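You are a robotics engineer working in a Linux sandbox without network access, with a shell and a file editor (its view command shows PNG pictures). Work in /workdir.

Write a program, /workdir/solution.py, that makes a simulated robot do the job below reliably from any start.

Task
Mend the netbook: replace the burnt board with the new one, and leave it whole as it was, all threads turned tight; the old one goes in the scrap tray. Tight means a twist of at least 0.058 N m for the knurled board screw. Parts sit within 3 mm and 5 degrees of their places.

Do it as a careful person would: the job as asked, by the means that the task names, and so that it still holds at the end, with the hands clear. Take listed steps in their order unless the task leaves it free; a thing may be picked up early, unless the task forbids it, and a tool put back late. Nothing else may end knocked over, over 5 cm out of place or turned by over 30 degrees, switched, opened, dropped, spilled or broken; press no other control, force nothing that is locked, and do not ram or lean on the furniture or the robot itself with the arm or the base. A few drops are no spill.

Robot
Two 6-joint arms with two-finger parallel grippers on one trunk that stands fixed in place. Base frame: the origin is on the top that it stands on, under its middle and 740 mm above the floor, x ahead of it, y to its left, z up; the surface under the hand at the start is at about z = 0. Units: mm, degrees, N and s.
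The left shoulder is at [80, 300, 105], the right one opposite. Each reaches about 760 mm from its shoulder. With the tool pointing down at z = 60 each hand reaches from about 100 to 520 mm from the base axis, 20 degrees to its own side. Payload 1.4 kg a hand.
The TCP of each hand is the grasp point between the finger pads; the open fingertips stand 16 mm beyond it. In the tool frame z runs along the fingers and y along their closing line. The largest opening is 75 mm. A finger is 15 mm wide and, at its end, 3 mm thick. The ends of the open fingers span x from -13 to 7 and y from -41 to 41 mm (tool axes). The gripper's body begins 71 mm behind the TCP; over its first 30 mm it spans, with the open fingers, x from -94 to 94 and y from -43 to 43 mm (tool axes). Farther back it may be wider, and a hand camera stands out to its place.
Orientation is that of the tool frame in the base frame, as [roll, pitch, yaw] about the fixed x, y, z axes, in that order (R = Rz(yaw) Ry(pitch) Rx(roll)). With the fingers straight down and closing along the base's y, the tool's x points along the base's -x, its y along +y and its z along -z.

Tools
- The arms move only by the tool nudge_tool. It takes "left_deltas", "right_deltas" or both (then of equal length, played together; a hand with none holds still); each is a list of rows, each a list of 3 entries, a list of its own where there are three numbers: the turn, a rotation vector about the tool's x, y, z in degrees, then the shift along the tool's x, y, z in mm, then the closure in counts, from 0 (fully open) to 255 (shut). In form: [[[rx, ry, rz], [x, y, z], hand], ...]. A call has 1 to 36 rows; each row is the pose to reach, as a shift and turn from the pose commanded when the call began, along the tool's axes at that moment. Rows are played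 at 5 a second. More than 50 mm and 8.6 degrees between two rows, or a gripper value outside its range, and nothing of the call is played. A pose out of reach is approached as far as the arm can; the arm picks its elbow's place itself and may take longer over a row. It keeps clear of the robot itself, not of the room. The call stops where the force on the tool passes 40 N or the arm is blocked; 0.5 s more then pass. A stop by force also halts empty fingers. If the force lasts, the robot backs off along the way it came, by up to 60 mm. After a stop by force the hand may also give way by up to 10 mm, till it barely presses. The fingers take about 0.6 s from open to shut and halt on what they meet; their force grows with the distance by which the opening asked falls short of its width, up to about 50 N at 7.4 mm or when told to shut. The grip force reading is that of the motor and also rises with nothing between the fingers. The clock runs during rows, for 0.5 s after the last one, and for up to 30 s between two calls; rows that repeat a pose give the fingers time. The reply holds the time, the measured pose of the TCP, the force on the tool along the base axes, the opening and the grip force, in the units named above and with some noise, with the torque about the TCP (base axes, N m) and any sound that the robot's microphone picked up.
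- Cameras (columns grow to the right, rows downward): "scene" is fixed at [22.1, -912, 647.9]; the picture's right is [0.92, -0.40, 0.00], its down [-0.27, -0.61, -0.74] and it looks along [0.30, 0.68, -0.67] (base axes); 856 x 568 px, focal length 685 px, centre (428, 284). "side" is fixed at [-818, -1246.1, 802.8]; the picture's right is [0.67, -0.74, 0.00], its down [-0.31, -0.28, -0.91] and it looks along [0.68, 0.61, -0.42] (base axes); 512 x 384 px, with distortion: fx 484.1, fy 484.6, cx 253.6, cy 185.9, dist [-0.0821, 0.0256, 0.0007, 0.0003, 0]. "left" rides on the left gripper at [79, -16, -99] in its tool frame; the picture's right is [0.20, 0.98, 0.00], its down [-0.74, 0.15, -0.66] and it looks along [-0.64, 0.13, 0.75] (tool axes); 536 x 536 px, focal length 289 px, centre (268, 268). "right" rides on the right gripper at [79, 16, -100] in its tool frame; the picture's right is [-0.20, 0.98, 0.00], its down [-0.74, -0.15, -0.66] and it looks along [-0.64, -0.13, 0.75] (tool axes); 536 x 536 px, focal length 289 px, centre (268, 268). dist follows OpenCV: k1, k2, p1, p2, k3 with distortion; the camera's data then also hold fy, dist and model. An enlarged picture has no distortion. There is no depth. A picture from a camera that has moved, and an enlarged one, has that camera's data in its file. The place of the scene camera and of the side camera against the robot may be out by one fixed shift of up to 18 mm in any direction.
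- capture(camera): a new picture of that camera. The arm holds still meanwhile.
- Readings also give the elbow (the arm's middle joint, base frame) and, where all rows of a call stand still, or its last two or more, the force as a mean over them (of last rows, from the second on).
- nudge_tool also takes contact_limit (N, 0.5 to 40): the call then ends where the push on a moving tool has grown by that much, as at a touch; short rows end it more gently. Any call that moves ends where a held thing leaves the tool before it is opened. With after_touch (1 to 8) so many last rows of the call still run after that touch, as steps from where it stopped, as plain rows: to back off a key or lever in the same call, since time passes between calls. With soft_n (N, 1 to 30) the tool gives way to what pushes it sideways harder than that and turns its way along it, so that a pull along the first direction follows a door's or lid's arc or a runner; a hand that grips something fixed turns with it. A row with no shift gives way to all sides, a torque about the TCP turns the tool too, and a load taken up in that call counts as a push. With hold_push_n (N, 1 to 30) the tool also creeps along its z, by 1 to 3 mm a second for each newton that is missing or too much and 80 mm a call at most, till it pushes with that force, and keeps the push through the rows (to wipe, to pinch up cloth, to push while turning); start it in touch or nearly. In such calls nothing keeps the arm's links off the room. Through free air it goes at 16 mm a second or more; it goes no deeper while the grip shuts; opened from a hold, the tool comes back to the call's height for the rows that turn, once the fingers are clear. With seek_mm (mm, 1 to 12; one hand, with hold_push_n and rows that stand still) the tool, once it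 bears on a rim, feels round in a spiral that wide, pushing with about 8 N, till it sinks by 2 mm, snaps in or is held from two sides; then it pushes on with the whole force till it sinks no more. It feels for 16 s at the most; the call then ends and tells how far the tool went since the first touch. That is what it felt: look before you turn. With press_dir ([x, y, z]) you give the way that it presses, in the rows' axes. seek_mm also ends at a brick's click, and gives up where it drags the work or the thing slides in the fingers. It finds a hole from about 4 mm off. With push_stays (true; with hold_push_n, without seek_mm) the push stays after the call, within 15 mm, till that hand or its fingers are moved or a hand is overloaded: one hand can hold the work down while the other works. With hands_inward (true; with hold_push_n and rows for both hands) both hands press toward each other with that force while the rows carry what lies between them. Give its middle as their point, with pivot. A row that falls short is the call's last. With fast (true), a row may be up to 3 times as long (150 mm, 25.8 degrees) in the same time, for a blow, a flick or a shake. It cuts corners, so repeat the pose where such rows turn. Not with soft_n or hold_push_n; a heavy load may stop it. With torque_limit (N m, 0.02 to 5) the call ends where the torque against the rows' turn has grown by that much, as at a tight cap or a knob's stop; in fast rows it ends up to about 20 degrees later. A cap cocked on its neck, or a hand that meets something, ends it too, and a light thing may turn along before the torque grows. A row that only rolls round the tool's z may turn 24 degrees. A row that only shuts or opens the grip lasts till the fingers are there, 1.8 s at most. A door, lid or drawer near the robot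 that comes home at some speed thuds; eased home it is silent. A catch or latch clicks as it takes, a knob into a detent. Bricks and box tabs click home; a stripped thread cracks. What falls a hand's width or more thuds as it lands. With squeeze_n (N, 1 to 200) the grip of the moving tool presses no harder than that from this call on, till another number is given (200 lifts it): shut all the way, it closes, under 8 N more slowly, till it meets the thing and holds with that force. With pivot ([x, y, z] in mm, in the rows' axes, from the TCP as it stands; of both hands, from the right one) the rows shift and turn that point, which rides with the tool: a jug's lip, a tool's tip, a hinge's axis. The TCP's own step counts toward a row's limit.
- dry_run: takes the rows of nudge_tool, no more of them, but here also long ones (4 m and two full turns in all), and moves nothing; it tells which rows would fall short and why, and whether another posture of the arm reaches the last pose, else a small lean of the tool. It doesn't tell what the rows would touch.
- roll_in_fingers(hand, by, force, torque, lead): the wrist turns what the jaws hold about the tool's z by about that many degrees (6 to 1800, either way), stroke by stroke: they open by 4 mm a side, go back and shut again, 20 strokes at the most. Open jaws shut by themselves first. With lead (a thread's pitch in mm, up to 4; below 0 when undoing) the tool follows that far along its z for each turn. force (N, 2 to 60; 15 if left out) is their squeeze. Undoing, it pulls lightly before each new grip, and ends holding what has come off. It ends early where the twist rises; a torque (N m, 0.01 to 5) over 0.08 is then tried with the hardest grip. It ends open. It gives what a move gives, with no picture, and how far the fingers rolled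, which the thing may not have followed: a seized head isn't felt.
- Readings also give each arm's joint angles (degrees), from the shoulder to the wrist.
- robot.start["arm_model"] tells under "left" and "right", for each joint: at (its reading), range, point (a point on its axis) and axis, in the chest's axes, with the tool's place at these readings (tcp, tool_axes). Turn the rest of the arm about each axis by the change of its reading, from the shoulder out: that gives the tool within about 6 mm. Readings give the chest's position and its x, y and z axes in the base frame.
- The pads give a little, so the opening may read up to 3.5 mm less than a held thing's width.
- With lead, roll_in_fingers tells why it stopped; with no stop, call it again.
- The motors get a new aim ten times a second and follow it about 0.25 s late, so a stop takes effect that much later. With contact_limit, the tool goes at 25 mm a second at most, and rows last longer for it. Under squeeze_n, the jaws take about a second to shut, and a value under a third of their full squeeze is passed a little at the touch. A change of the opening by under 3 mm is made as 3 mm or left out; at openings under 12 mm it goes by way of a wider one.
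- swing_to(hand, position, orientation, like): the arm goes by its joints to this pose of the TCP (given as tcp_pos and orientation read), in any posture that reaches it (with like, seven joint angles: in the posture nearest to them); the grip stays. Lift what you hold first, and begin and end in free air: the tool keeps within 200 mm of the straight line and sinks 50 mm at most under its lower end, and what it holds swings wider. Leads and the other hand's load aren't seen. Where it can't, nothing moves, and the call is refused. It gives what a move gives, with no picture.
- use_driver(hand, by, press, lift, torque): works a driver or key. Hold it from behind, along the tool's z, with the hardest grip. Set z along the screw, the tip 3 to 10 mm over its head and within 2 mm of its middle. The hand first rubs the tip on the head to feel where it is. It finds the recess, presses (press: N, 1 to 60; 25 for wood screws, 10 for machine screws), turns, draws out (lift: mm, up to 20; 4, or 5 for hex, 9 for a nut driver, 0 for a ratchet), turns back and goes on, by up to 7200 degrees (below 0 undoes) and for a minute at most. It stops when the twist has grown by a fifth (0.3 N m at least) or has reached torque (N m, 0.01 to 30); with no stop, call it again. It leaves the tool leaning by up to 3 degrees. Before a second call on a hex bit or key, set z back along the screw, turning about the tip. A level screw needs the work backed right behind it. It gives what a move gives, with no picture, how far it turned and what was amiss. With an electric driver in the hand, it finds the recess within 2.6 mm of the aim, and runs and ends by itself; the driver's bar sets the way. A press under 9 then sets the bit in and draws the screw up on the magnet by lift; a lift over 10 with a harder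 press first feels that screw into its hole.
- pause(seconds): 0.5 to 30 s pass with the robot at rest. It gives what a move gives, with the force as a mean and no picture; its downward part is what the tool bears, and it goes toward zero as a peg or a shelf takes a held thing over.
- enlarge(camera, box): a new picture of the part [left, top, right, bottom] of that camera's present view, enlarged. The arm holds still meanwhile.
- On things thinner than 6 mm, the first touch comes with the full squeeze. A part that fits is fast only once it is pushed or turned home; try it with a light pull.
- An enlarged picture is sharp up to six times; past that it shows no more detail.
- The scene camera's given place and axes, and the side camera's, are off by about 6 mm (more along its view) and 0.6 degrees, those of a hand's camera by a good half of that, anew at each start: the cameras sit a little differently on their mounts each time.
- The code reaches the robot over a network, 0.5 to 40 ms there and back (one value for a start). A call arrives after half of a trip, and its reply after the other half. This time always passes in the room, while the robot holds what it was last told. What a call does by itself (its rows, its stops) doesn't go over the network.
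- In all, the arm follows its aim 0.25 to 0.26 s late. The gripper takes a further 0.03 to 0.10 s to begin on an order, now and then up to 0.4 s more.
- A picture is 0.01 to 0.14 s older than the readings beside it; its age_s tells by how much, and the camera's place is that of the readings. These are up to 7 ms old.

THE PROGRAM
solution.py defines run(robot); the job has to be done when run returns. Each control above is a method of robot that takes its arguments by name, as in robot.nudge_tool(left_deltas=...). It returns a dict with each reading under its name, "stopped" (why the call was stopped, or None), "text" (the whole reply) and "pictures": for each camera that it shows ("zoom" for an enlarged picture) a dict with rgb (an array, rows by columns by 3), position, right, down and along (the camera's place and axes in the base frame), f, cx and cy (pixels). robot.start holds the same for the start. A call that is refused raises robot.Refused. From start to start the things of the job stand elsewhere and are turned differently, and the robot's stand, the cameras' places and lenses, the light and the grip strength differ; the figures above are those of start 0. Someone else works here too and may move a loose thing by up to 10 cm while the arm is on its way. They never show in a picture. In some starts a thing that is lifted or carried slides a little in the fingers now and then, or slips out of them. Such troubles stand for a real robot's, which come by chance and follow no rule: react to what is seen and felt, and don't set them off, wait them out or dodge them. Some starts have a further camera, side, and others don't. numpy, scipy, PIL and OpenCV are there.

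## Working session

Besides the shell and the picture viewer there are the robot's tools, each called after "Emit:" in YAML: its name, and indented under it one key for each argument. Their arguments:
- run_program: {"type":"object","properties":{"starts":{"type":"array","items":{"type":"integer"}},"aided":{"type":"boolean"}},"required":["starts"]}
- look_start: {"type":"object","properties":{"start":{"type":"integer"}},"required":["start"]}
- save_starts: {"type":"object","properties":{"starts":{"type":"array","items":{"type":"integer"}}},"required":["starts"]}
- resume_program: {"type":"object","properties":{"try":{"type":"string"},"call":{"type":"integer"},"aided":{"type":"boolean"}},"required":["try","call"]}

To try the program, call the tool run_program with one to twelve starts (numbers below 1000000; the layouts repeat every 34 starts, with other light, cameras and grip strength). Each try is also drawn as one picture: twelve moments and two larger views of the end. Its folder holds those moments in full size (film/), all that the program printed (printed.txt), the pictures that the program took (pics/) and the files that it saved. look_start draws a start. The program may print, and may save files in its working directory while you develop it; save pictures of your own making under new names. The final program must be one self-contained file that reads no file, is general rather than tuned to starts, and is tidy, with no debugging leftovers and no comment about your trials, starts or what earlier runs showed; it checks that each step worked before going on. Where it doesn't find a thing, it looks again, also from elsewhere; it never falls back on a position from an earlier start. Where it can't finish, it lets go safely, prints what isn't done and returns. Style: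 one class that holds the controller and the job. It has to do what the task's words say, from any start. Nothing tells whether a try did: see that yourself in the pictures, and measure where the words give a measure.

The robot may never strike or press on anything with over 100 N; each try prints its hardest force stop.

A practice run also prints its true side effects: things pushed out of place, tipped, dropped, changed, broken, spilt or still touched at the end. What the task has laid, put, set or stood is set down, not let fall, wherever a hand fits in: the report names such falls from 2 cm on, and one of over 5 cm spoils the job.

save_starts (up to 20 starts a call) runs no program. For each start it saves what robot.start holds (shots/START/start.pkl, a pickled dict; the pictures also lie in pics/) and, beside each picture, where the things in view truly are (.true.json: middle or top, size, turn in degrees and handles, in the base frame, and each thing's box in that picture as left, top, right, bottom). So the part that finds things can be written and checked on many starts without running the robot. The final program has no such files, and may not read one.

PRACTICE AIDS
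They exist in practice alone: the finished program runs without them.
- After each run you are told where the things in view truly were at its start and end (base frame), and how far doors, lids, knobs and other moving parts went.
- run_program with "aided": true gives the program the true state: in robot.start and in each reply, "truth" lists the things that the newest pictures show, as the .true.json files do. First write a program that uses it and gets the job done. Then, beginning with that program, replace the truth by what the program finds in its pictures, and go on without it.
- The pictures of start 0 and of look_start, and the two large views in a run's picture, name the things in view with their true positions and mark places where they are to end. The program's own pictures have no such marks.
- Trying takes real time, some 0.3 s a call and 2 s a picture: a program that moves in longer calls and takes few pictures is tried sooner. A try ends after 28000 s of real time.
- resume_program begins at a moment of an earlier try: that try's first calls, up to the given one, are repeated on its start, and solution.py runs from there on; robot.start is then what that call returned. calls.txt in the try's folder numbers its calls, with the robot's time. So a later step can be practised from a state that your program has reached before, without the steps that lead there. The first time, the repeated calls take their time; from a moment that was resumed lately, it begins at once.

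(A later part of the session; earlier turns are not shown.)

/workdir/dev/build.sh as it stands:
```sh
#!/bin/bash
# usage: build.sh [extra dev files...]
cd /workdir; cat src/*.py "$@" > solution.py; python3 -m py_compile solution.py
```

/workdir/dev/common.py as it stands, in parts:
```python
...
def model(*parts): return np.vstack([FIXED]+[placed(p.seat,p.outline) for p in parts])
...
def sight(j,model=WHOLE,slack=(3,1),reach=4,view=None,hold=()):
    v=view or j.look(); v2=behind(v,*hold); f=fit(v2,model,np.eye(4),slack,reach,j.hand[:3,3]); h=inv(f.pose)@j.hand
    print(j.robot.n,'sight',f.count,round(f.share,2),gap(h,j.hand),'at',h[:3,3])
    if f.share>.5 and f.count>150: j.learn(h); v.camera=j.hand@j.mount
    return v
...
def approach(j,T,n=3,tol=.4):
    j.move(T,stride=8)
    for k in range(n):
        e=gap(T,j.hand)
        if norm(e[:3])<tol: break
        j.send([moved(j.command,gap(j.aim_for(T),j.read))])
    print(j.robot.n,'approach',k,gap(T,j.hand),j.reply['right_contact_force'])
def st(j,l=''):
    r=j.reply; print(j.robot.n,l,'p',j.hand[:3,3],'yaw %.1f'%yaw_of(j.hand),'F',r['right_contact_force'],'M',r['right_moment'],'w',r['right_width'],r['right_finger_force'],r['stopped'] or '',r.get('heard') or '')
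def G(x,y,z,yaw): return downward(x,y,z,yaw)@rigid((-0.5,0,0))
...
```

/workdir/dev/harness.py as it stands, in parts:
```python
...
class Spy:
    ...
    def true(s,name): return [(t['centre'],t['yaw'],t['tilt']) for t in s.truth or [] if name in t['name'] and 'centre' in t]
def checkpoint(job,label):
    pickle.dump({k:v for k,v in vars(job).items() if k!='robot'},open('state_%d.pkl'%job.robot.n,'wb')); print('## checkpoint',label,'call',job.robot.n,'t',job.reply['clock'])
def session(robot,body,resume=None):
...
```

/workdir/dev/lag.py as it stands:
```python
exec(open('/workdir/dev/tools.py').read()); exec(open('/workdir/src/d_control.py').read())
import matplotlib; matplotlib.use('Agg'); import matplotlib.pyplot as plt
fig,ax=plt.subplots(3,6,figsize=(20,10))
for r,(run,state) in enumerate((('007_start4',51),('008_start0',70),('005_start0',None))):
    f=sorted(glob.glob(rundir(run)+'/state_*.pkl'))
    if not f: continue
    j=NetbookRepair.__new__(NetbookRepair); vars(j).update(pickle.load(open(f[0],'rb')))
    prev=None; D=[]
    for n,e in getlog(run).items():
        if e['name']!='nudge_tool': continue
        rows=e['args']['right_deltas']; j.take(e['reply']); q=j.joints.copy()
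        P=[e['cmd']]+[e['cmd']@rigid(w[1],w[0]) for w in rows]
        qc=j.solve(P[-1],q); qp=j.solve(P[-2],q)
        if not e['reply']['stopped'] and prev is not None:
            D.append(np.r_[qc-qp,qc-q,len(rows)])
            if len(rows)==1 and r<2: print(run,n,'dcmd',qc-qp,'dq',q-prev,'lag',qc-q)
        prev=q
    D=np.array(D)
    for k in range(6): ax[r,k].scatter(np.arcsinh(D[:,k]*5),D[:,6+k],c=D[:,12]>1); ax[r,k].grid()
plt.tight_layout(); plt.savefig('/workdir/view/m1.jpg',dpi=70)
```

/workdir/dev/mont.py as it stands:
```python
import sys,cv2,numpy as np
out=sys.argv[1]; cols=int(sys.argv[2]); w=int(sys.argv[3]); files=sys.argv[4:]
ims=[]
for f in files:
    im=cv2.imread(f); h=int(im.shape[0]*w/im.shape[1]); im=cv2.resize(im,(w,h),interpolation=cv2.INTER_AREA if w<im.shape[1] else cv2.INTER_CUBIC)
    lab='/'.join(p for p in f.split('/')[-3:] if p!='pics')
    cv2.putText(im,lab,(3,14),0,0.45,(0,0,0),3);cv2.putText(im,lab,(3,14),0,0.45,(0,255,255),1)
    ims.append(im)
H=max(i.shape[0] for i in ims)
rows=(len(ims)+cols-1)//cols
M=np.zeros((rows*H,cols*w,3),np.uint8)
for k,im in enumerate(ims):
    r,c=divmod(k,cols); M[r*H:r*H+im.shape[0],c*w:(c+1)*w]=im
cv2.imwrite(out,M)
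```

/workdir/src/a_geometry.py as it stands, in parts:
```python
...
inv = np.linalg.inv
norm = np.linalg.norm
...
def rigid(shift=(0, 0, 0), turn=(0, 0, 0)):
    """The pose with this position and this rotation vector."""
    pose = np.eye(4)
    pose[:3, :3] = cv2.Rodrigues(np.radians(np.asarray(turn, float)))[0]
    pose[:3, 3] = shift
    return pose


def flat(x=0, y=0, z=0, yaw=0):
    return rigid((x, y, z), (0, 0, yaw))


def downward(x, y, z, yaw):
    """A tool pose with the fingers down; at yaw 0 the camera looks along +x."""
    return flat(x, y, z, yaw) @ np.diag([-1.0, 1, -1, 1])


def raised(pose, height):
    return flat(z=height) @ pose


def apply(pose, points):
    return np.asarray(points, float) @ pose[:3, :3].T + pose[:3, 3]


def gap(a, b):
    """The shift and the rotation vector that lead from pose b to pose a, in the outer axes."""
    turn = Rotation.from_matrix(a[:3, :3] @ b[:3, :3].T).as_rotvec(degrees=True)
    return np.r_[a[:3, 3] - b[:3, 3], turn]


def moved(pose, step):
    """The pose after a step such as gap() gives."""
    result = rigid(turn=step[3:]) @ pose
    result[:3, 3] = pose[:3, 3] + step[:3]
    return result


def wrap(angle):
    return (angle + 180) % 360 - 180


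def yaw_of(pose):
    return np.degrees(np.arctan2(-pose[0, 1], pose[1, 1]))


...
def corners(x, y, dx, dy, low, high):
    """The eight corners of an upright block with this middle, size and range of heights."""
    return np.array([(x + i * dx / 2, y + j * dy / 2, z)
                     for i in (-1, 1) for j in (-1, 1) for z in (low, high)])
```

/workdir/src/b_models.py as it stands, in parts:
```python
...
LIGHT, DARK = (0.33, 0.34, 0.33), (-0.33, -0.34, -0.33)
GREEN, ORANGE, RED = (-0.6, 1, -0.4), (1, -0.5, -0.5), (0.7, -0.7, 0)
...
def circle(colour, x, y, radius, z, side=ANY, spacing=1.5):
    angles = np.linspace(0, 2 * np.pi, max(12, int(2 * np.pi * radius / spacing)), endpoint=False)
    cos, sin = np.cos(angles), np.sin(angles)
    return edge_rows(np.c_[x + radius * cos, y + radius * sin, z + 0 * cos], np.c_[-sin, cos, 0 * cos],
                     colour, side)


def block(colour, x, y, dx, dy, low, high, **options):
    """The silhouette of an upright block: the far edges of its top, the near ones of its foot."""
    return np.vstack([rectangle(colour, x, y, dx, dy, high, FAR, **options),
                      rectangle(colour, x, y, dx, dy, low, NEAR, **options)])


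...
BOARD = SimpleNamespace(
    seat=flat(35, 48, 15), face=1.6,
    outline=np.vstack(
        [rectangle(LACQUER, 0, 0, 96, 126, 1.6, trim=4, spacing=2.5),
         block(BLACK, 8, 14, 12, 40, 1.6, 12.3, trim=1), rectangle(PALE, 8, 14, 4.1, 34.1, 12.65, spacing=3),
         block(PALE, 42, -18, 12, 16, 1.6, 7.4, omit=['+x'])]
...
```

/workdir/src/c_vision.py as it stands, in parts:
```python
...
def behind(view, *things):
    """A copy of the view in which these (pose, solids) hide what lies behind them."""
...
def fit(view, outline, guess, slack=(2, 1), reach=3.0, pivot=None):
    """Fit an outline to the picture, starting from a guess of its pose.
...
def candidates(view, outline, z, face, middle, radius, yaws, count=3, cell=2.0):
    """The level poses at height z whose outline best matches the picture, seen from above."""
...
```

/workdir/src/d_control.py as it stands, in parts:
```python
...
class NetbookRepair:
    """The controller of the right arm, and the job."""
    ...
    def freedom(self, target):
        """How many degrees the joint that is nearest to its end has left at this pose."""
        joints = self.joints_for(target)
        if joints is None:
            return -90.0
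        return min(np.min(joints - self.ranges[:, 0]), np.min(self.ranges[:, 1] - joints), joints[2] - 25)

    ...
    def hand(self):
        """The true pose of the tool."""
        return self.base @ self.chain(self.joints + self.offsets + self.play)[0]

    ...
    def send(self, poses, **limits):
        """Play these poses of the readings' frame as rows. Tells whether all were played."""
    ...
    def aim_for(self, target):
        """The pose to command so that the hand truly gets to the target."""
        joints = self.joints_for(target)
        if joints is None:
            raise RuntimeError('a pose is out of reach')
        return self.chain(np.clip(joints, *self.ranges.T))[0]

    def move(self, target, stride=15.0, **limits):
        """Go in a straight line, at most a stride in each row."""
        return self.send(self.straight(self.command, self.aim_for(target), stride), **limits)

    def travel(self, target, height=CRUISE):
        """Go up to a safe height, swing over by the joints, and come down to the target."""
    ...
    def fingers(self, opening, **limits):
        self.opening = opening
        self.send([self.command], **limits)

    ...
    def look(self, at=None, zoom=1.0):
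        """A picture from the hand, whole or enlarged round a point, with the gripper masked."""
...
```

```bash
cd /workdir; sed -i '/matplotlib/d; /^fig,ax/d; /^plt/d' dev/lag.py; sed -i 's/^    for k in range(6): ax.*/    D=D[D[:,12]>1]\n    for k in range(6):\n        print(run,k,*["| %s n%d %.2f+-%.2f"%(l,m.sum(),D[m,6+k].mean(),D[m,6+k].std()) for l,m in (("--",D[:,k]<-1),("-",(D[:,k]<-.1)\&(D[:,k]>=-1)),("+",(D[:,k]>.1)\&(D[:,k]<=1)),("++",D[:,k]>1)) if m.any()])/' dev/lag.py; python3 dev/lag.py 2>&1 | tail -45
```

```text
007_start4 33 dcmd [ 0.    1.08  1.88 -2.96  0.    0.  ] dq [ 0.01  0.9   2.01 -2.82 -0.04  0.01] lag [-0.21  0.5   0.12 -0.48  0.27 -0.05]
007_start4 35 dcmd [ 0.    0.11  0.17 -0.27  0.    0.  ] dq [-0.03  0.07  0.34 -0.41  0.01  0.07] lag [-0.18  0.54 -0.05 -0.35  0.26 -0.12]
007_start4 37 dcmd [ 0.    0.11  0.17 -0.27  0.    0.  ] dq [-0.03  0.21  0.18 -0.4  -0.   -0.03] lag [-0.15  0.43 -0.07 -0.23  0.27 -0.09]
007_start4 39 dcmd [ 0.    0.11  0.16 -0.27  0.    0.  ] dq [-0.03  0.3   0.19 -0.49 -0.   -0.03] lag [-0.12  0.24 -0.1  -0.01  0.27 -0.06]
007_start4 41 dcmd [ 0.    0.11  0.16 -0.28  0.    0.  ] dq [-0.05  0.2   0.22 -0.42 -0.   -0.05] lag [-0.07  0.15 -0.15  0.14  0.27 -0.02]
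007_start4 43 dcmd [ 0.    0.11  0.16 -0.28  0.    0.  ] dq [-0.03  0.01  0.04 -0.05 -0.   -0.03] lag [-0.05  0.25 -0.03 -0.09  0.28  0.01]
007_start4 45 dcmd [ 0.    0.11  0.16 -0.28  0.    0.  ] dq [-0.03  0.02  0.06 -0.08 -0.   -0.03] lag [-0.02  0.34  0.08 -0.28  0.28  0.04]
007_start4 50 dcmd [0. 0. 0. 0. 0. 0.] dq [-0.01  0.02 -0.02 -0.01 -0.   -0.01] lag [ 0.01 -0.02  0.02  0.01  0.    0.01]
007_start4 0
007_start4 1 | - n2 0.12+-0.03 | + n4 0.15+-0.17
007_start4 2 | -- n2 -0.40+-0.01 | + n2 0.04+-0.21 | ++ n2 0.15+-0.10
007_start4 3 | -- n4 -0.21+-0.16 | ++ n2 0.32+-0.13
007_start4 4
007_start4 5
008_start0 18 dcmd [-0.02  0.3   0.12 -0.46  0.06  0.18] dq [-0.07  0.58  0.06 -0.64  0.    0.03] lag [ 0.03  0.01  0.18 -0.28  0.12  0.34]
008_start0 19 dcmd [ 0.05 -0.29  0.06  0.18  0.06  0.16] dq [-0.21 -0.09  0.05  0.04 -0.   -0.01] lag [ 0.3  -0.18  0.19 -0.15  0.18  0.51]
008_start0 20 dcmd [ 0.27 -0.19  0.01  0.13  0.06  0.17] dq [ 0.33 -0.12 -0.03  0.14  0.02  0.33] lag [ 0.24 -0.26  0.23 -0.16  0.22  0.35]
008_start0 22 dcmd [0. 0. 0. 0. 0. 0.] dq [ 0.1  -0.31  0.21 -0.1   0.1   0.  ] lag [ 0.13  0.06  0.02 -0.06  0.12  0.35]
008_start0 30 dcmd [0. 0. 0. 0. 0. 0.] dq [-0.12 -0.05  0.09 -0.14 -0.27 -0.11] lag [ 0.12  0.05 -0.09  0.14  0.27  0.11]
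008_start0 36 dcmd [ 0.17  0.6   0.02 -0.12  0.28 -0.1 ] dq [ 0.04  0.48  0.3  -0.59  0.2  -0.16] lag [ 0.3   0.71 -0.25  0.36  0.35 -0.04]
008_start0 37 dcmd [ 0.13  0.11 -0.27  0.47  0.07  0.06] dq [ 0.18  0.46 -0.62  0.66  0.03 -0.02] lag [0.24 0.36 0.1  0.17 0.39 0.03]
008_start0 38 dcmd [-0.06 -0.35  0.35 -0.18  0.04  0.08] dq [-0.02 -0.01 -0.03  0.04 -0.   -0.02] lag [ 0.2   0.02  0.49 -0.05  0.43  0.12]
008_start0 40 dcmd [0. 0. 0. 0. 0. 0.] dq [ 0.01 -0.21  0.24 -0.23 -0.01  0.12] lag [0.18 0.23 0.25 0.18 0.43 0.01]
008_start0 48 dcmd [0. 0. 0. 0. 0. 0.] dq [-0.01  0.18 -0.05  0.05  0.12 -0.  ] lag [ 0.01 -0.18  0.05 -0.05 -0.12  0.  ]
008_start0 66 dcmd [ 0.01  0.07  0.17 -0.05 -0.68 -0.25] dq [-0.14 -0.03  0.35 -0.2  -0.73 -0.33] lag [ 0.15  0.17  0.    0.1  -0.62 -0.17]
008_start0 67 dcmd [ 0.15  0.1  -0.17  0.15  0.05  0.08] dq [ 0.01 -0.02  0.02 -0.01  0.    0.01] lag [ 0.29  0.29 -0.19  0.26 -0.57 -0.09]
008_start0 68 dcmd [ 0.14  0.12 -0.2   0.16  0.05  0.07] dq [ 0.15  0.14 -0.14 -0.01  0.    0.05] lag [ 0.28  0.26 -0.26  0.42 -0.52 -0.07]
008_start0 0
008_start0 1 | - n6 -0.06+-0.29 | + n13 0.26+-0.26 | ++ n2 0.64+-0.23
008_start0 2 | -- n4 -0.13+-0.18 | - n2 -0.19+-0.02 | + n3 0.12+-0.14 | ++ n12 0.07+-0.15
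008_start0 3 | -- n15 -0.14+-0.19 | + n2 0.23+-0.22 | ++ n4 0.32+-0.14
008_start0 4 | - n2 -0.29+-0.39
008_start0 5 | + n2 0.03+-0.16
```

```bash
cd /workdir; cat >> dev/common.py <<'EOF'
RACK=np.vstack([block(ORANGE,0,0,32.2,90.2,0,12,trim=4)]+[circle(DARK,0,y,1.95,12) for y in (-30,0,30)])
def findit(j,O,z,face,mid,rad,yaws=np.arange(-180,180,4),slack=(6,6,1,1,1,5)):
    v=j.look(); cs=candidates(v,O,z,face,mid,rad,yaws)
    b=max([fit(v,O,c,slack,6) for c in cs],key=lambda f:f.count); print(j.robot.n,'found',b.count,round(b.share,2),gap(b.pose,np.eye(4))); return b.pose
def refit(j,O,T,slack=(2,2,1,.5,.5,1),hold=(),at=None,zoom=1):
    v=behind(j.look(at,zoom),*hold); b=fit(v,O,T,slack,3); print(j.robot.n,'refit',b.count,round(b.share,2),gap(b.pose,T)); return b.pose
EOF
cat > dev/x3.py <<'EOF'
def insert(j,O,T,hole,grip,yaw,top):
    # grip: screw tip in tool frame
    def goal(T,h): return downward(*apply(T,hole)[:2],apply(T,hole)[2]+h,yaw)@rigid(-grip)
    j.travel(goal(T,10)); 
    for h in (3,1.5,1.5,1.5,1.5):
        T=refit(j,O,T,hold=[(j.hand@rigid(grip),[corners(0,0,10,10,-18,-5)])]); e=gap(goal(T,h),j.hand); tip=apply(j.hand,grip)-apply(T,hole); print('  tip',tip)
        if norm(tip[:2])<.35 and tip[2]<2.5: break
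        j.send([moved(j.command,gap(j.aim_for(goal(T,h)),j.read))])
    j.look(apply(j.hand,(0,0,12)),5)
    for k in range(5):
        j.send([moved(j.command,gap(j.aim_for(raised(j.hand,-2)),j.read))]); st(j,'down'); print('  tip',apply(j.hand,grip)-apply(T,hole))
    j.look(apply(j.hand,(0,0,12)),5); print(j.robot.true('screw'))
    return T
def body(j):
    x,y,z=5,100,36
    j.travel(downward(-20,270,80,40)); R=findit(j,RACK,0,12,(-30,260),100,np.arange(-90,90,4))
    j.travel(G(x,y,50,30)); sight(j,model(BOARD)); approach(j,G(x,y,z-1,30)); 
    j.fingers(0,squeeze_n=40); sight(j,model(BOARD)); grip=apply(inv(j.hand),(x,y,14)); print('grip',grip); j.look(apply(j.hand,(0,0,12)),5)
    j.move(G(x,y,z+12,30),stride=3); st(j);j.look(apply(j.hand,(0,0,12)),5); checkpoint(j,'holding screw')
    R=insert(j,RACK,R,(0,-30,12),grip,40,12)
    j.fingers(18); j.move(raised(j.hand,25)); j.look(apply(j.hand,(0,0,35)),5); print(j.robot.true('screw'))
    checkpoint(j,'in rack')
    R=refit(j,RACK,R); h=apply(R,(0,-30,12)); approach(j,G(h[0],h[1],h[2]+17,40)); j.fingers(0,squeeze_n=40); R=refit(j,RACK,R); grip=apply(inv(j.hand)@R,(0,-30,6.4)); print('grip',grip); j.look(apply(j.hand,(0,0,12)),5)
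    j.move(raised(j.hand,14),stride=3); j.look(apply(j.hand,(0,0,12)),5)
    insert(j,BOARD.outline,BOARD.seat,(-30,52,1.6),grip,30,0)
    j.fingers(18); j.move(raised(j.hand,25)); j.look(apply(j.hand,(0,0,35)),5); print(j.robot.true('screw'))
def run(robot): session(robot,body,('010_start0',217))
EOF
dev/build.sh dev/harness.py dev/common.py dev/x3.py
```

```text
(no output)
```

Emit:
resume_program:
  try: "010_start0"
  call: 217
  aided: true

```text
start 0: the program ran to its end; ended at 339 s after 63 calls; force stops 0; side effects: none; picture: runs/013_start0/film.png
truly, at the start (base frame, mm): new board middle [408.0, 28.0, 16.0], turned -103.0 degrees; knurled board screw middle [403.0, -167.0, 19.0], turned -90.0 degrees; knurled board screw middle [336.0, -167.0, 19.0], turned -90.0 degrees; knurled board screw middle [336.0, -272.0, 19.0], turned -90.0 degrees; netbook cooler middle [382.0, -303.0, 20.0], turned -90.0 degrees; netbook battery middle [289.0, -257.0, 18.0], turned -90.0 degrees; burnt board middle [366.0, -219.0, 21.0], turned -90.0 degrees; scrap top [354.0, -526.0, 4.0], turned -112.0 degrees; red power plug middle [292.0, 223.0, 6.0], turned 180.0 degrees; netbook leaflet middle [595.0, -293.0, 133.0], turned -94.0 degrees; yellow network plug middle [327.0, 167.0, 7.0], turned 180.0 degrees; wiring chart middle [603.0, 375.0, 133.0], turned -90.0 degrees; black power plug middle [222.0, 218.0, 6.0], turned 180.0 degrees; green data plug middle [257.0, 163.0, 5.0], turned 180.0 degrees; scrap tray middle [354.0, -526.0, 13.0], turned -112.0 degrees; blue data plug middle [187.0, 173.0, 5.0], turned 180.0 degrees
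truly, at the end (base frame, mm): new board middle [408.0, 28.0, 16.0], turned -103.0 degrees; knurled board screw middle [403.0, -168.0, 19.0], turned -90.0 degrees; knurled board screw middle [336.0, -167.0, 22.0], turned -82.0 degrees; knurled board screw middle [336.0, -272.0, 19.0], turned -90.0 degrees; netbook cooler middle [214.0, -124.0, 16.0], turned -79.0 degrees; netbook battery middle [140.0, -506.0, 8.0], turned -150.0 degrees; burnt board middle [366.0, -219.0, 21.0], turned -90.0 degrees; scrap top [354.0, -526.0, 4.0], turned -112.0 degrees; red power plug middle [292.0, 223.0, 6.0], turned 180.0 degrees; foam pad middle [395.0, -2.0, 5.0], turned -79.0 degrees; yellow network plug middle [327.0, 167.0, 7.0], turned 180.0 degrees; wiring chart middle [603.0, 375.0, 133.0], turned -90.0 degrees; black power plug middle [222.0, 218.0, 6.0], turned 180.0 degrees; green data plug middle [257.0, 163.0, 5.0], turned 180.0 degrees; blue data plug middle [187.0, 173.0, 5.0], turned 180.0 degrees; netbook leaflet middle [595.0, -293.0, 133.0], turned -94.0 degrees
  0.81  0.11  0.01  0.1   0.26]
  tip [ 0.16 -0.74  0.84]
239 refit 135 1.0 [ 0.13  0.27  0.5   0.12  0.03 -0.06]
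  tip [ 0.18 -0.42 -0.16]
242 down p [-39.11 234.72  34.07] yaw 40.0 F [-2.0, -2.7, -0.4] M [-0.04, 0.0, -0.04] w 8.0 36.6  
  tip [-0.38  0.35 -0.56]
243 down p [-39.01 234.62  33.67] yaw 40.0 F [1.4, 0.8, 1.6] M [-0.05, 0.02, 0.0] w 8.0 37.0  
  tip [-0.29  0.26 -0.96]
244 down p [-38.53 234.23  32.35] yaw 40.0 F [-0.4, 0.2, 2.3] M [-0.02, -0.01, 0.01] w 8.0 36.7  
  tip [ 0.21 -0.11 -2.29]
245 down p [-38.85 234.02  29.84] yaw 39.9 F [0.2, 0.5, 1.2] M [-0.04, 0.02, 0.02] w 8.0 36.5  
  tip [-0.12 -0.29 -4.79]
246 down p [-38.75 234.21  29.12] yaw 39.9 F [1.7, 0.7, 5.8] M [-0.06, 0.07, -0.03] w 8.0 36.9  
  tip [ 0.   -0.07 -5.52]
[([403.0, -168.0, 19.0], -90.0, 0), ([293.0, -35.0, 15.0], -73.0, 1), ([336.0, -272.0, 19.0], -90.0, 0)]
[([403.0, -168.0, 19.0], -90.0, 0), ([293.0, -35.0, 15.0], -72.0, 0), ([336.0, -272.0, 19.0], -90.0, 0)]
## checkpoint in rack call 250 t 322.2
251 refit 155 0.93 [-0.04 -0.42  0.08 -0.09 -0.07  0.03]
255 approach 2 [ 0.5  -0.43  0.65 -0.22 -0.08 -0.01] [0.9, -0.1, -2.6]
257 refit 138 0.93 [-0.83  0.7  -0.33 -0.01  0.11  0.04]
grip [ 1.14 -0.37 23.44]
262 refit 280 0.74 [-0.18  0.27 -0.5   0.52 -0.29 -0.02]
  tip [ 1.47 -1.23 10.66]
264 refit 284 0.77 [-0.15 -0.7   0.11  0.07  0.02 -0.09]
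  tip [ 0.69 -0.18  2.97]
266 refit 281 0.77 [-0.02  0.78  0.14 -0.03 -0.06  0.16]
  tip [-0.12 -0.53  0.8 ]
268 refit 265 0.73 [-0.05  0.5   0.01 -0.04 -0.04  0.1 ]
  tip [ 0.04 -0.39  0.74]
270 refit 272 0.76 [ 0.06 -0.34  0.23  0.06 -0.   -0.16]
  tip [-0.04 -0.05  0.59]
272 down p [  5.96 101.49  40.32] yaw 29.9 F [1.1, 0.7, 1.4] M [-0.02, 0.0, 0.05] w 8.0 38.4  
  tip [ 0.59  0.18 -0.03]
273 down p [  5.66 101.77  39.1 ] yaw 29.9 F [0.8, 0.1, 0.8] M [-0.04, 0.02, 0.04] w 8.0 37.7  
  tip [ 0.33  0.48 -1.26]
274 down p [  4.95 100.87  36.23] yaw 29.9 F [0.3, -0.2, 0.6] M [0.05, 0.08, 0.0] w 8.0 38.3  
  tip [-0.4  -0.48 -4.12]
275 down p [  5.24 100.49  35.83] yaw 29.8 F [1.2, 0.1, 4.8] M [-0.04, 0.14, -0.04] w 8.0 38.5  
  tip [-0.11 -0.86 -4.52]
276 down p [  4.95 100.87  35.34] yaw 29.9 F [4.3, 3.2, 10.9] M [-0.05, 0.21, -0.04] w 8.0 38.3  
  tip [-0.4  -0.48 -5.02]
[([403.0, -168.0, 19.0], -90.0, 0), ([336.0, -167.0, 22.0], -82.0, 0), ([336.0, -272.0, 19.0], -90.0, 0)]
[([403.0, -168.0, 19.0], -90.0, 0), ([336.0, -167.0, 22.0], -82.0, 0), ([336.0, -272.0, 19.0], -90.0, 0)]
## checkpoint end call 280 t 338.8
real time 33
```

```bash
cd /workdir; head -24 runs/013_start0/printed.txt; cd runs/013_start0/v; python3 /workdir/dev/mont.py /workdir/view/m1.jpg 6 320 $(ls | sort -V )
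```

```text
219 found 176 1.0 [-40.05 263.09   2.54   1.31  -0.49   0.05]
221 sight 331 0.75 [ 1.16 -0.42  0.16 -0.68  0.16 -0.05] at [ 7.79 99.13 49.8 ]
224 approach 2 [ 0.22 -0.16  0.22  0.12 -0.14  0.16] [0.8, 0.4, -2.7]
226 sight 309 0.76 [-0.34  0.21 -0.86  0.02  0.03  0.02] at [  5.68 100.71  34.75]
grip [ 0.98 -0.25 20.75]
228  p [  6.51 100.07  44.94] yaw 29.8 F [0.5, -0.4, -2.9] M [0.01, 0.0, 0.06] w 8.0 37.0  
## checkpoint holding screw call 229 t 310.4
231 refit 154 1.0 [ 1.2   0.05 -0.83  0.2   0.25  0.15]
  tip [ 0.79 -0.08 10.66]
233 refit 136 1.0 [ 0.17  0.2   0.45 -0.02  0.29 -0.03]
  tip [ 0.26 -0.76  2.17]
235 refit 136 1.0 [-0.13 -0.54 -0.07 -0.05  0.21 -0.08]
  tip [ 0.22 -0.66  1.44]
237 refit 136 1.0 [-0.82  0.81  0.11  0.01  0.1   0.26]
  tip [ 0.16 -0.74  0.84]
239 refit 135 1.0 [ 0.13  0.27  0.5   0.12  0.03 -0.06]
  tip [ 0.18 -0.42 -0.16]
242 down p [-39.11 234.72  34.07] yaw 40.0 F [-2.0, -2.7, -0.4] M [-0.04, 0.0, -0.04] w 8.0 36.6  
  tip [-0.38  0.35 -0.56]
243 down p [-39.01 234.62  33.67] yaw 40.0 F [1.4, 0.8, 1.6] M [-0.05, 0.02, 0.0] w 8.0 37.0  
  tip [-0.29  0.26 -0.96]
244 down p [-38.53 234.23  32.35] yaw 40.0 F [-0.4, 0.2, 2.3] M [-0.02, -0.01, 0.01] w 8.0 36.7  
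  tip [ 0.21 -0.11 -2.29]
245 down p [-38.85 234.02  29.84] yaw 39.9 F [0.2, 0.5, 1.2] M [-0.04, 0.02, 0.02] w 8.0 36.5  
```

View /workdir/view/m1.jpg

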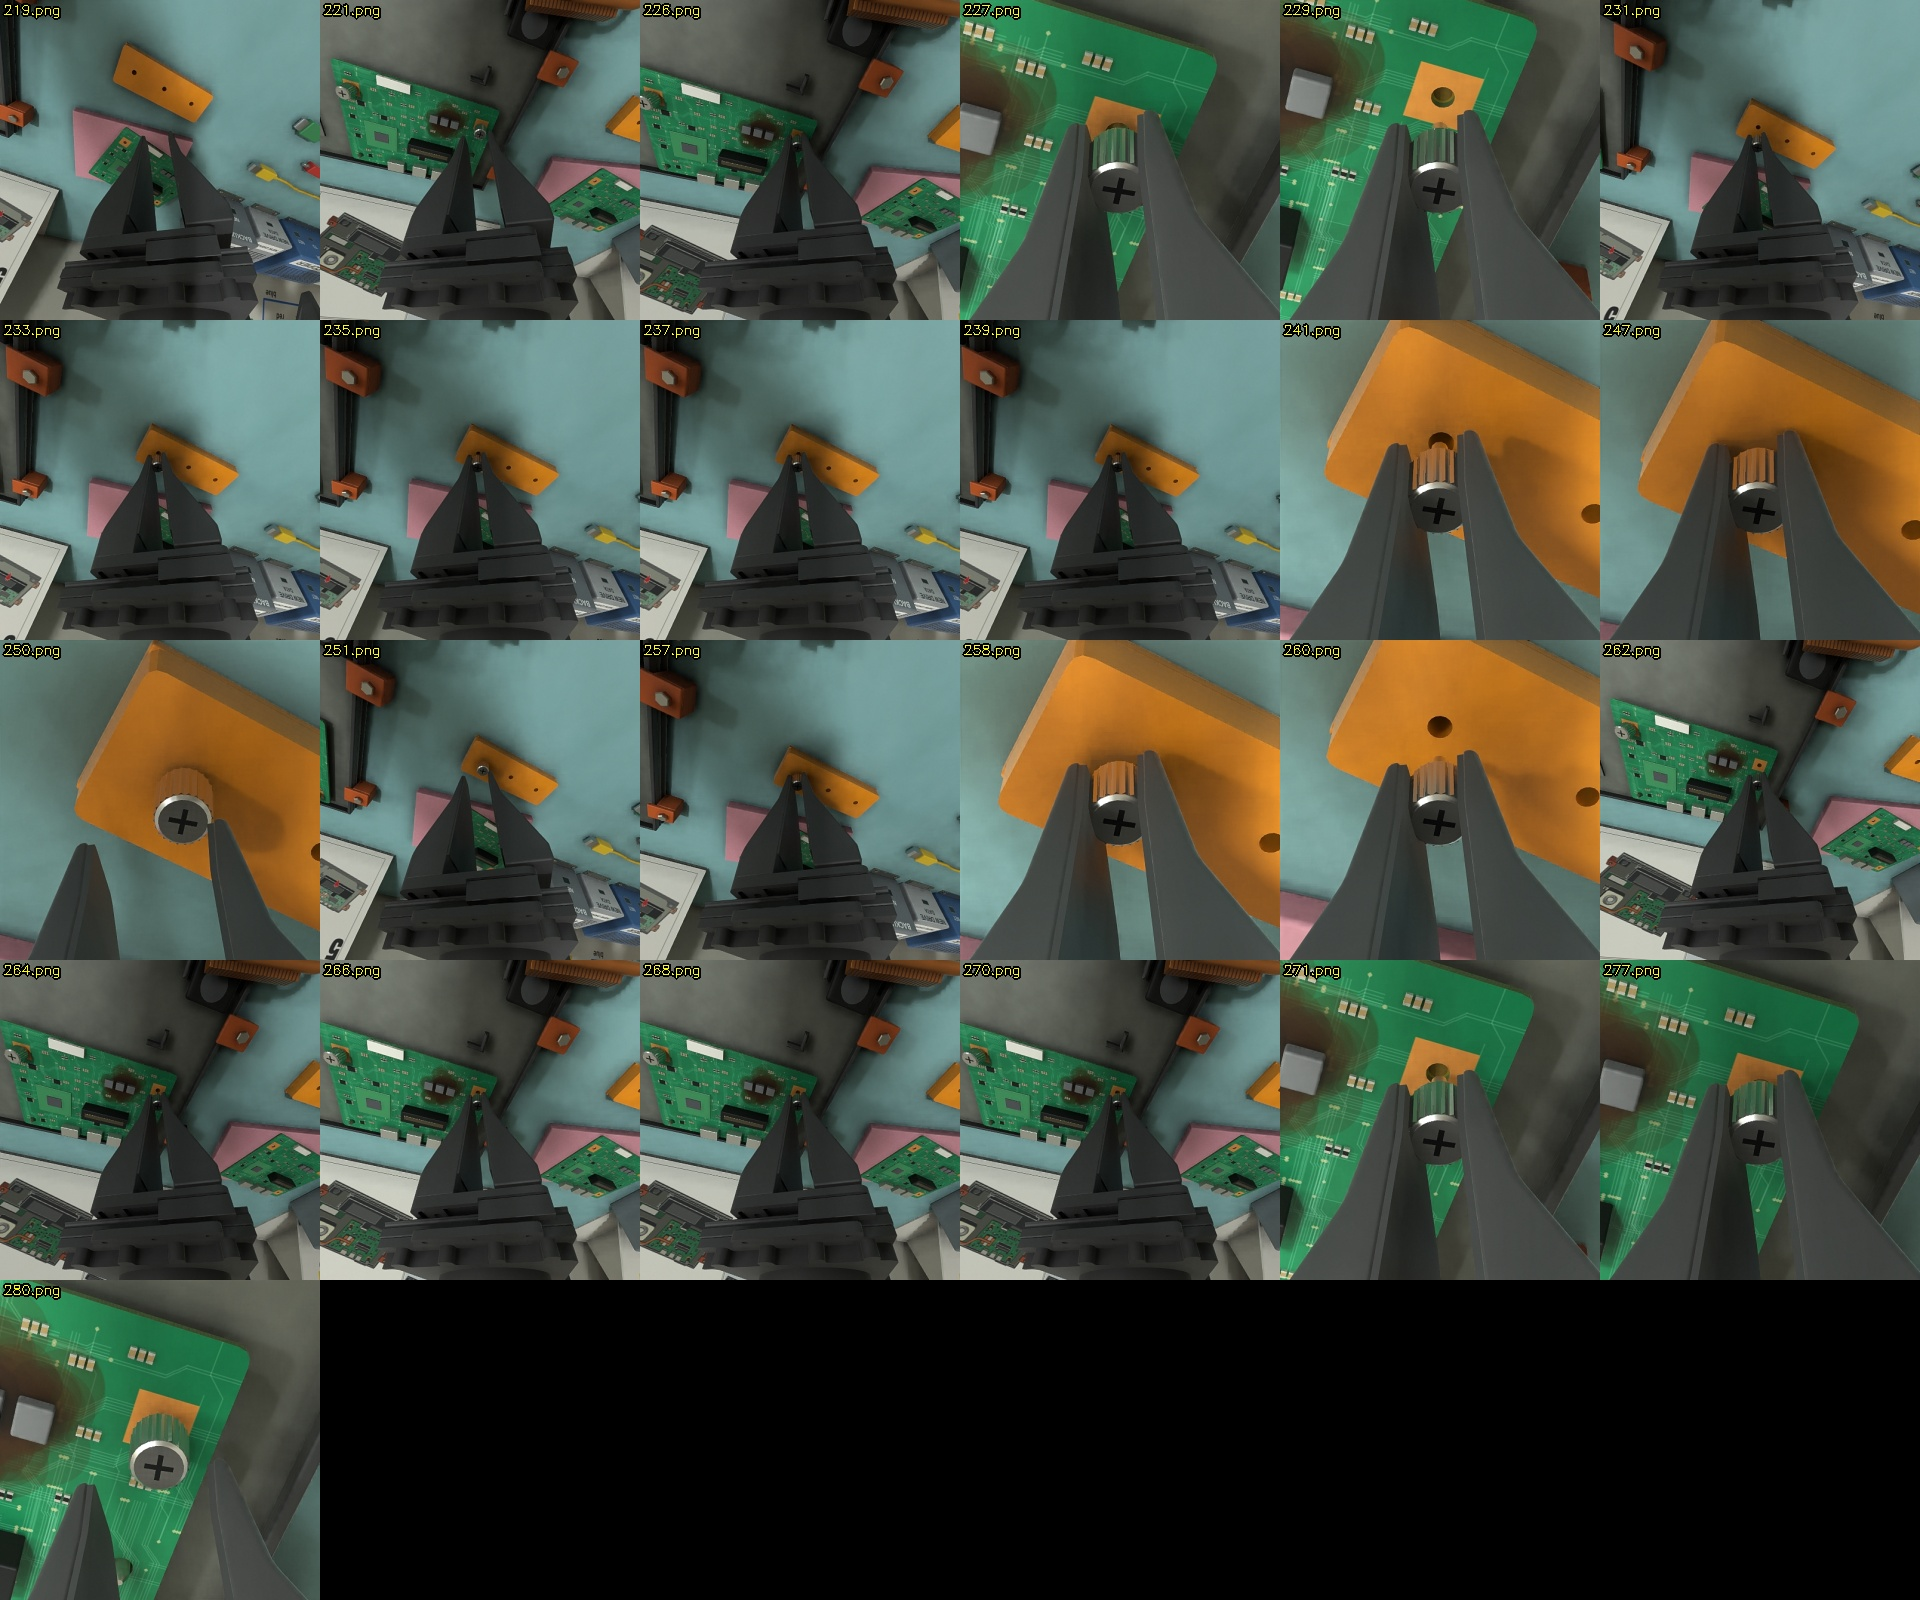

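```bash
cd /workdir; cat > dev/reach.py <<'EOF'
exec(open('/workdir/dev/tools.py').read()); exec(open('/workdir/src/d_control.py').read())
def truth(s):
    T={}
    for f in glob.glob('/workdir/shots/%d/pics/*.true.json'%s):
        d=json.load(open(f)); d=d if isinstance(d,list) else d.get('things',d)
        for t in d:
            if 'centre' in t: T[t['name']]=t
    return T
if __name__=='__main__':
  for s in range(34):
    st=pickle.load(open('/workdir/shots/%d/start.pkl'%s,'rb')); j=NetbookRepair(SimpleNamespace(start=st)); T=truth(s)
    b=T['burnt board']['centre']; out='%2d nb %s'%(s,b[:2])
    if 'new board' in T:
        n=T['new board']; P=flat(*n['centre'][:2],n['centre'][2]-6,n['yaw']+90); best=[]
        for yaw in (90,-90,0,180):
            for lean in range(0,51,5):
                G=P@downward(8,5 if yaw%180 else 14,3,yaw)@rigid(turn=(0,-lean,0))@rigid((0,0,-14))
                if min(j.freedom(G),j.freedom(raised(G,35)))>3: best.append((yaw,lean)); break
        out+=' new %s %d %s'%(n['centre'][:2],wrap(n['yaw']+90),best)
    if 'scrap tray' in T:
        n=T['scrap tray']; P=flat(*n['centre'][:2],4,(n['yaw']+180)%180-90)
        out+=' tray %s %d %s'%(n['centre'][:2],yaw_of(P),[int(j.freedom(P@downward(8,5,50,y))) for y in (-90,90)])
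    print(out.replace('.0',''))
EOF
python3 dev/reach.py
```

```text
 0 nb [366, -219] new [408, 28] -13 [(90, 10), (0, 15)] tray [354, -526] -22 [21, 20]
 1 nb [316, -219] new [288, 55] -113 [(90, 0), (-90, 0), (180, 0)] tray [238, -520] 14 [27, -30]
 2 nb [316, -269] new [446, -6] -113 [(90, 10), (180, 10)] tray [351, -561] 2 [17, -9]
 3 nb [366, -319] new [297, -138] 70 [(-90, 0), (0, 0)] tray [374, -620] 0 [4, -12]
 4 nb [366, -219] new [433, 35] -14 [(90, 15), (0, 25)] tray [321, -513] -5 [24, 1]
 5 nb [366, -319] new [353, -129] -51 [(90, 0), (0, 0), (180, 0)]
 6 nb [366, -219] new [366, 60] -44 [(90, 10)] tray [433, -538] -6 [8, 7]
 7 nb [366, -219] new [490, 20] 165 [(-90, 20), (180, 20)] tray [295, -523] 1 [25, -8]
 8 nb [266, -319] new [204, -110] -139 [(90, 0), (-90, 0), (180, 0)] tray [237, -627] -6 [19, -21]
 9 nb [366, -269] new [471, -37] 102 [(-90, 10), (0, 10), (180, 0)]
10 nb [366, -219] new [463, 39] -98 [(90, 25), (180, 25)] tray [400, -525] 7 [15, -6]
11 nb [366, -219] new [470, 31] -137 [(180, 20)] tray [370, -529] -10 [19, 8]
12 nb [366, -269] new [455, -1] 45 [(0, 15)]
13 nb [366, -219] new [345, 50] 74 [(90, 0), (-90, 0), (0, 5)] tray [352, -520] 3 [21, -4]
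14 nb [366, -219] new [410, 9] 93 [(-90, 5), (0, 5)] tray [383, -533] 14 [16, -15]
15 nb [316, -219] new [493, 21] -149 [(180, 20)] tray [338, -534] -6 [21, 1]
16 nb [366, -219] new [322, 43] 156 [(-90, 0), (0, 0), (180, 0)] tray [396, -514] 3 [16, 0]
17 nb [366, -219] new [502, 12] -167 [(-90, 40), (180, 20)] tray [310, -528] -14 [24, 7]
18 nb [366, -219] new [310, 38] 125 [(-90, 0), (0, 0), (180, 0)] tray [375, -516] -5 [19, 5]
19 nb [316, -219] new [304, 10] 110 [(-90, 0), (0, 0)] tray [220, -520] 5 [27, -23]
20 nb [366, -219] new [348, 27] -121 [(90, 0), (-90, 0), (180, 0)] tray [366, -546] 3 [17, -7]
21 nb [366, -269] new [506, -15] 66 [(-90, 30), (0, 20)] tray [337, -583] 1 [16, -12]
22 nb [366, -319] new [370, -127] 151 [(-90, 0), (180, 0)] tray [385, -619] -13 [4, 2]
23 nb [316, -269] new [129, -112] -24 [(90, 0), (0, 0), (180, 0)] tray [333, -573] 6 [17, -17]
24 nb [366, -219] new [454, 24] -109 [(90, 20), (180, 20)] tray [372, -514] -5 [20, 5]
25 nb [366, -219] new [418, 4] 80 [(-90, 10), (0, 5)] tray [374, -514] -7 [20, 8]
26 nb [366, -219] new [547, 39] -169 [(180, 30)] tray [373, -525] 6 [18, -7]
27 nb [366, -269] new [488, -28] 105 [(-90, 15), (0, 20)] tray [408, -558] 4 [9, -6]
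28 nb [366, -219] new [355, 35] 174 [(-90, 0), (180, 0)] tray [384, -529] 3 [17, -3]
29 nb [366, -219] new [341, 20] 134 [(-90, 0), (0, 0), (180, 0)] tray [511, -484] -6 [-90, 3]
30 nb [366, -219] new [335, 31] -54 [(90, 0), (0, 0), (180, 0)] tray [374, -542] -5 [17, 2]
31 nb [366, -219] new [543, 37] -124 [(180, 35)] tray [368, -518] -10 [20, 10]
32 nb [366, -269] new [437, 10] -160 [(90, 0), (-90, 10), (180, 10)] tray [400, -574] -1 [8, -3]
33 nb [366, -219] new [466, 37] 174 [(-90, 20), (180, 20)] tray [353, -546] 4 [18, -9]
```

```bash
cd /workdir; python3 dev/mont.py view/m1.jpg 2 900 runs/008_start0/v/{52,54,58,60}.png
```

```text
(no output)
```

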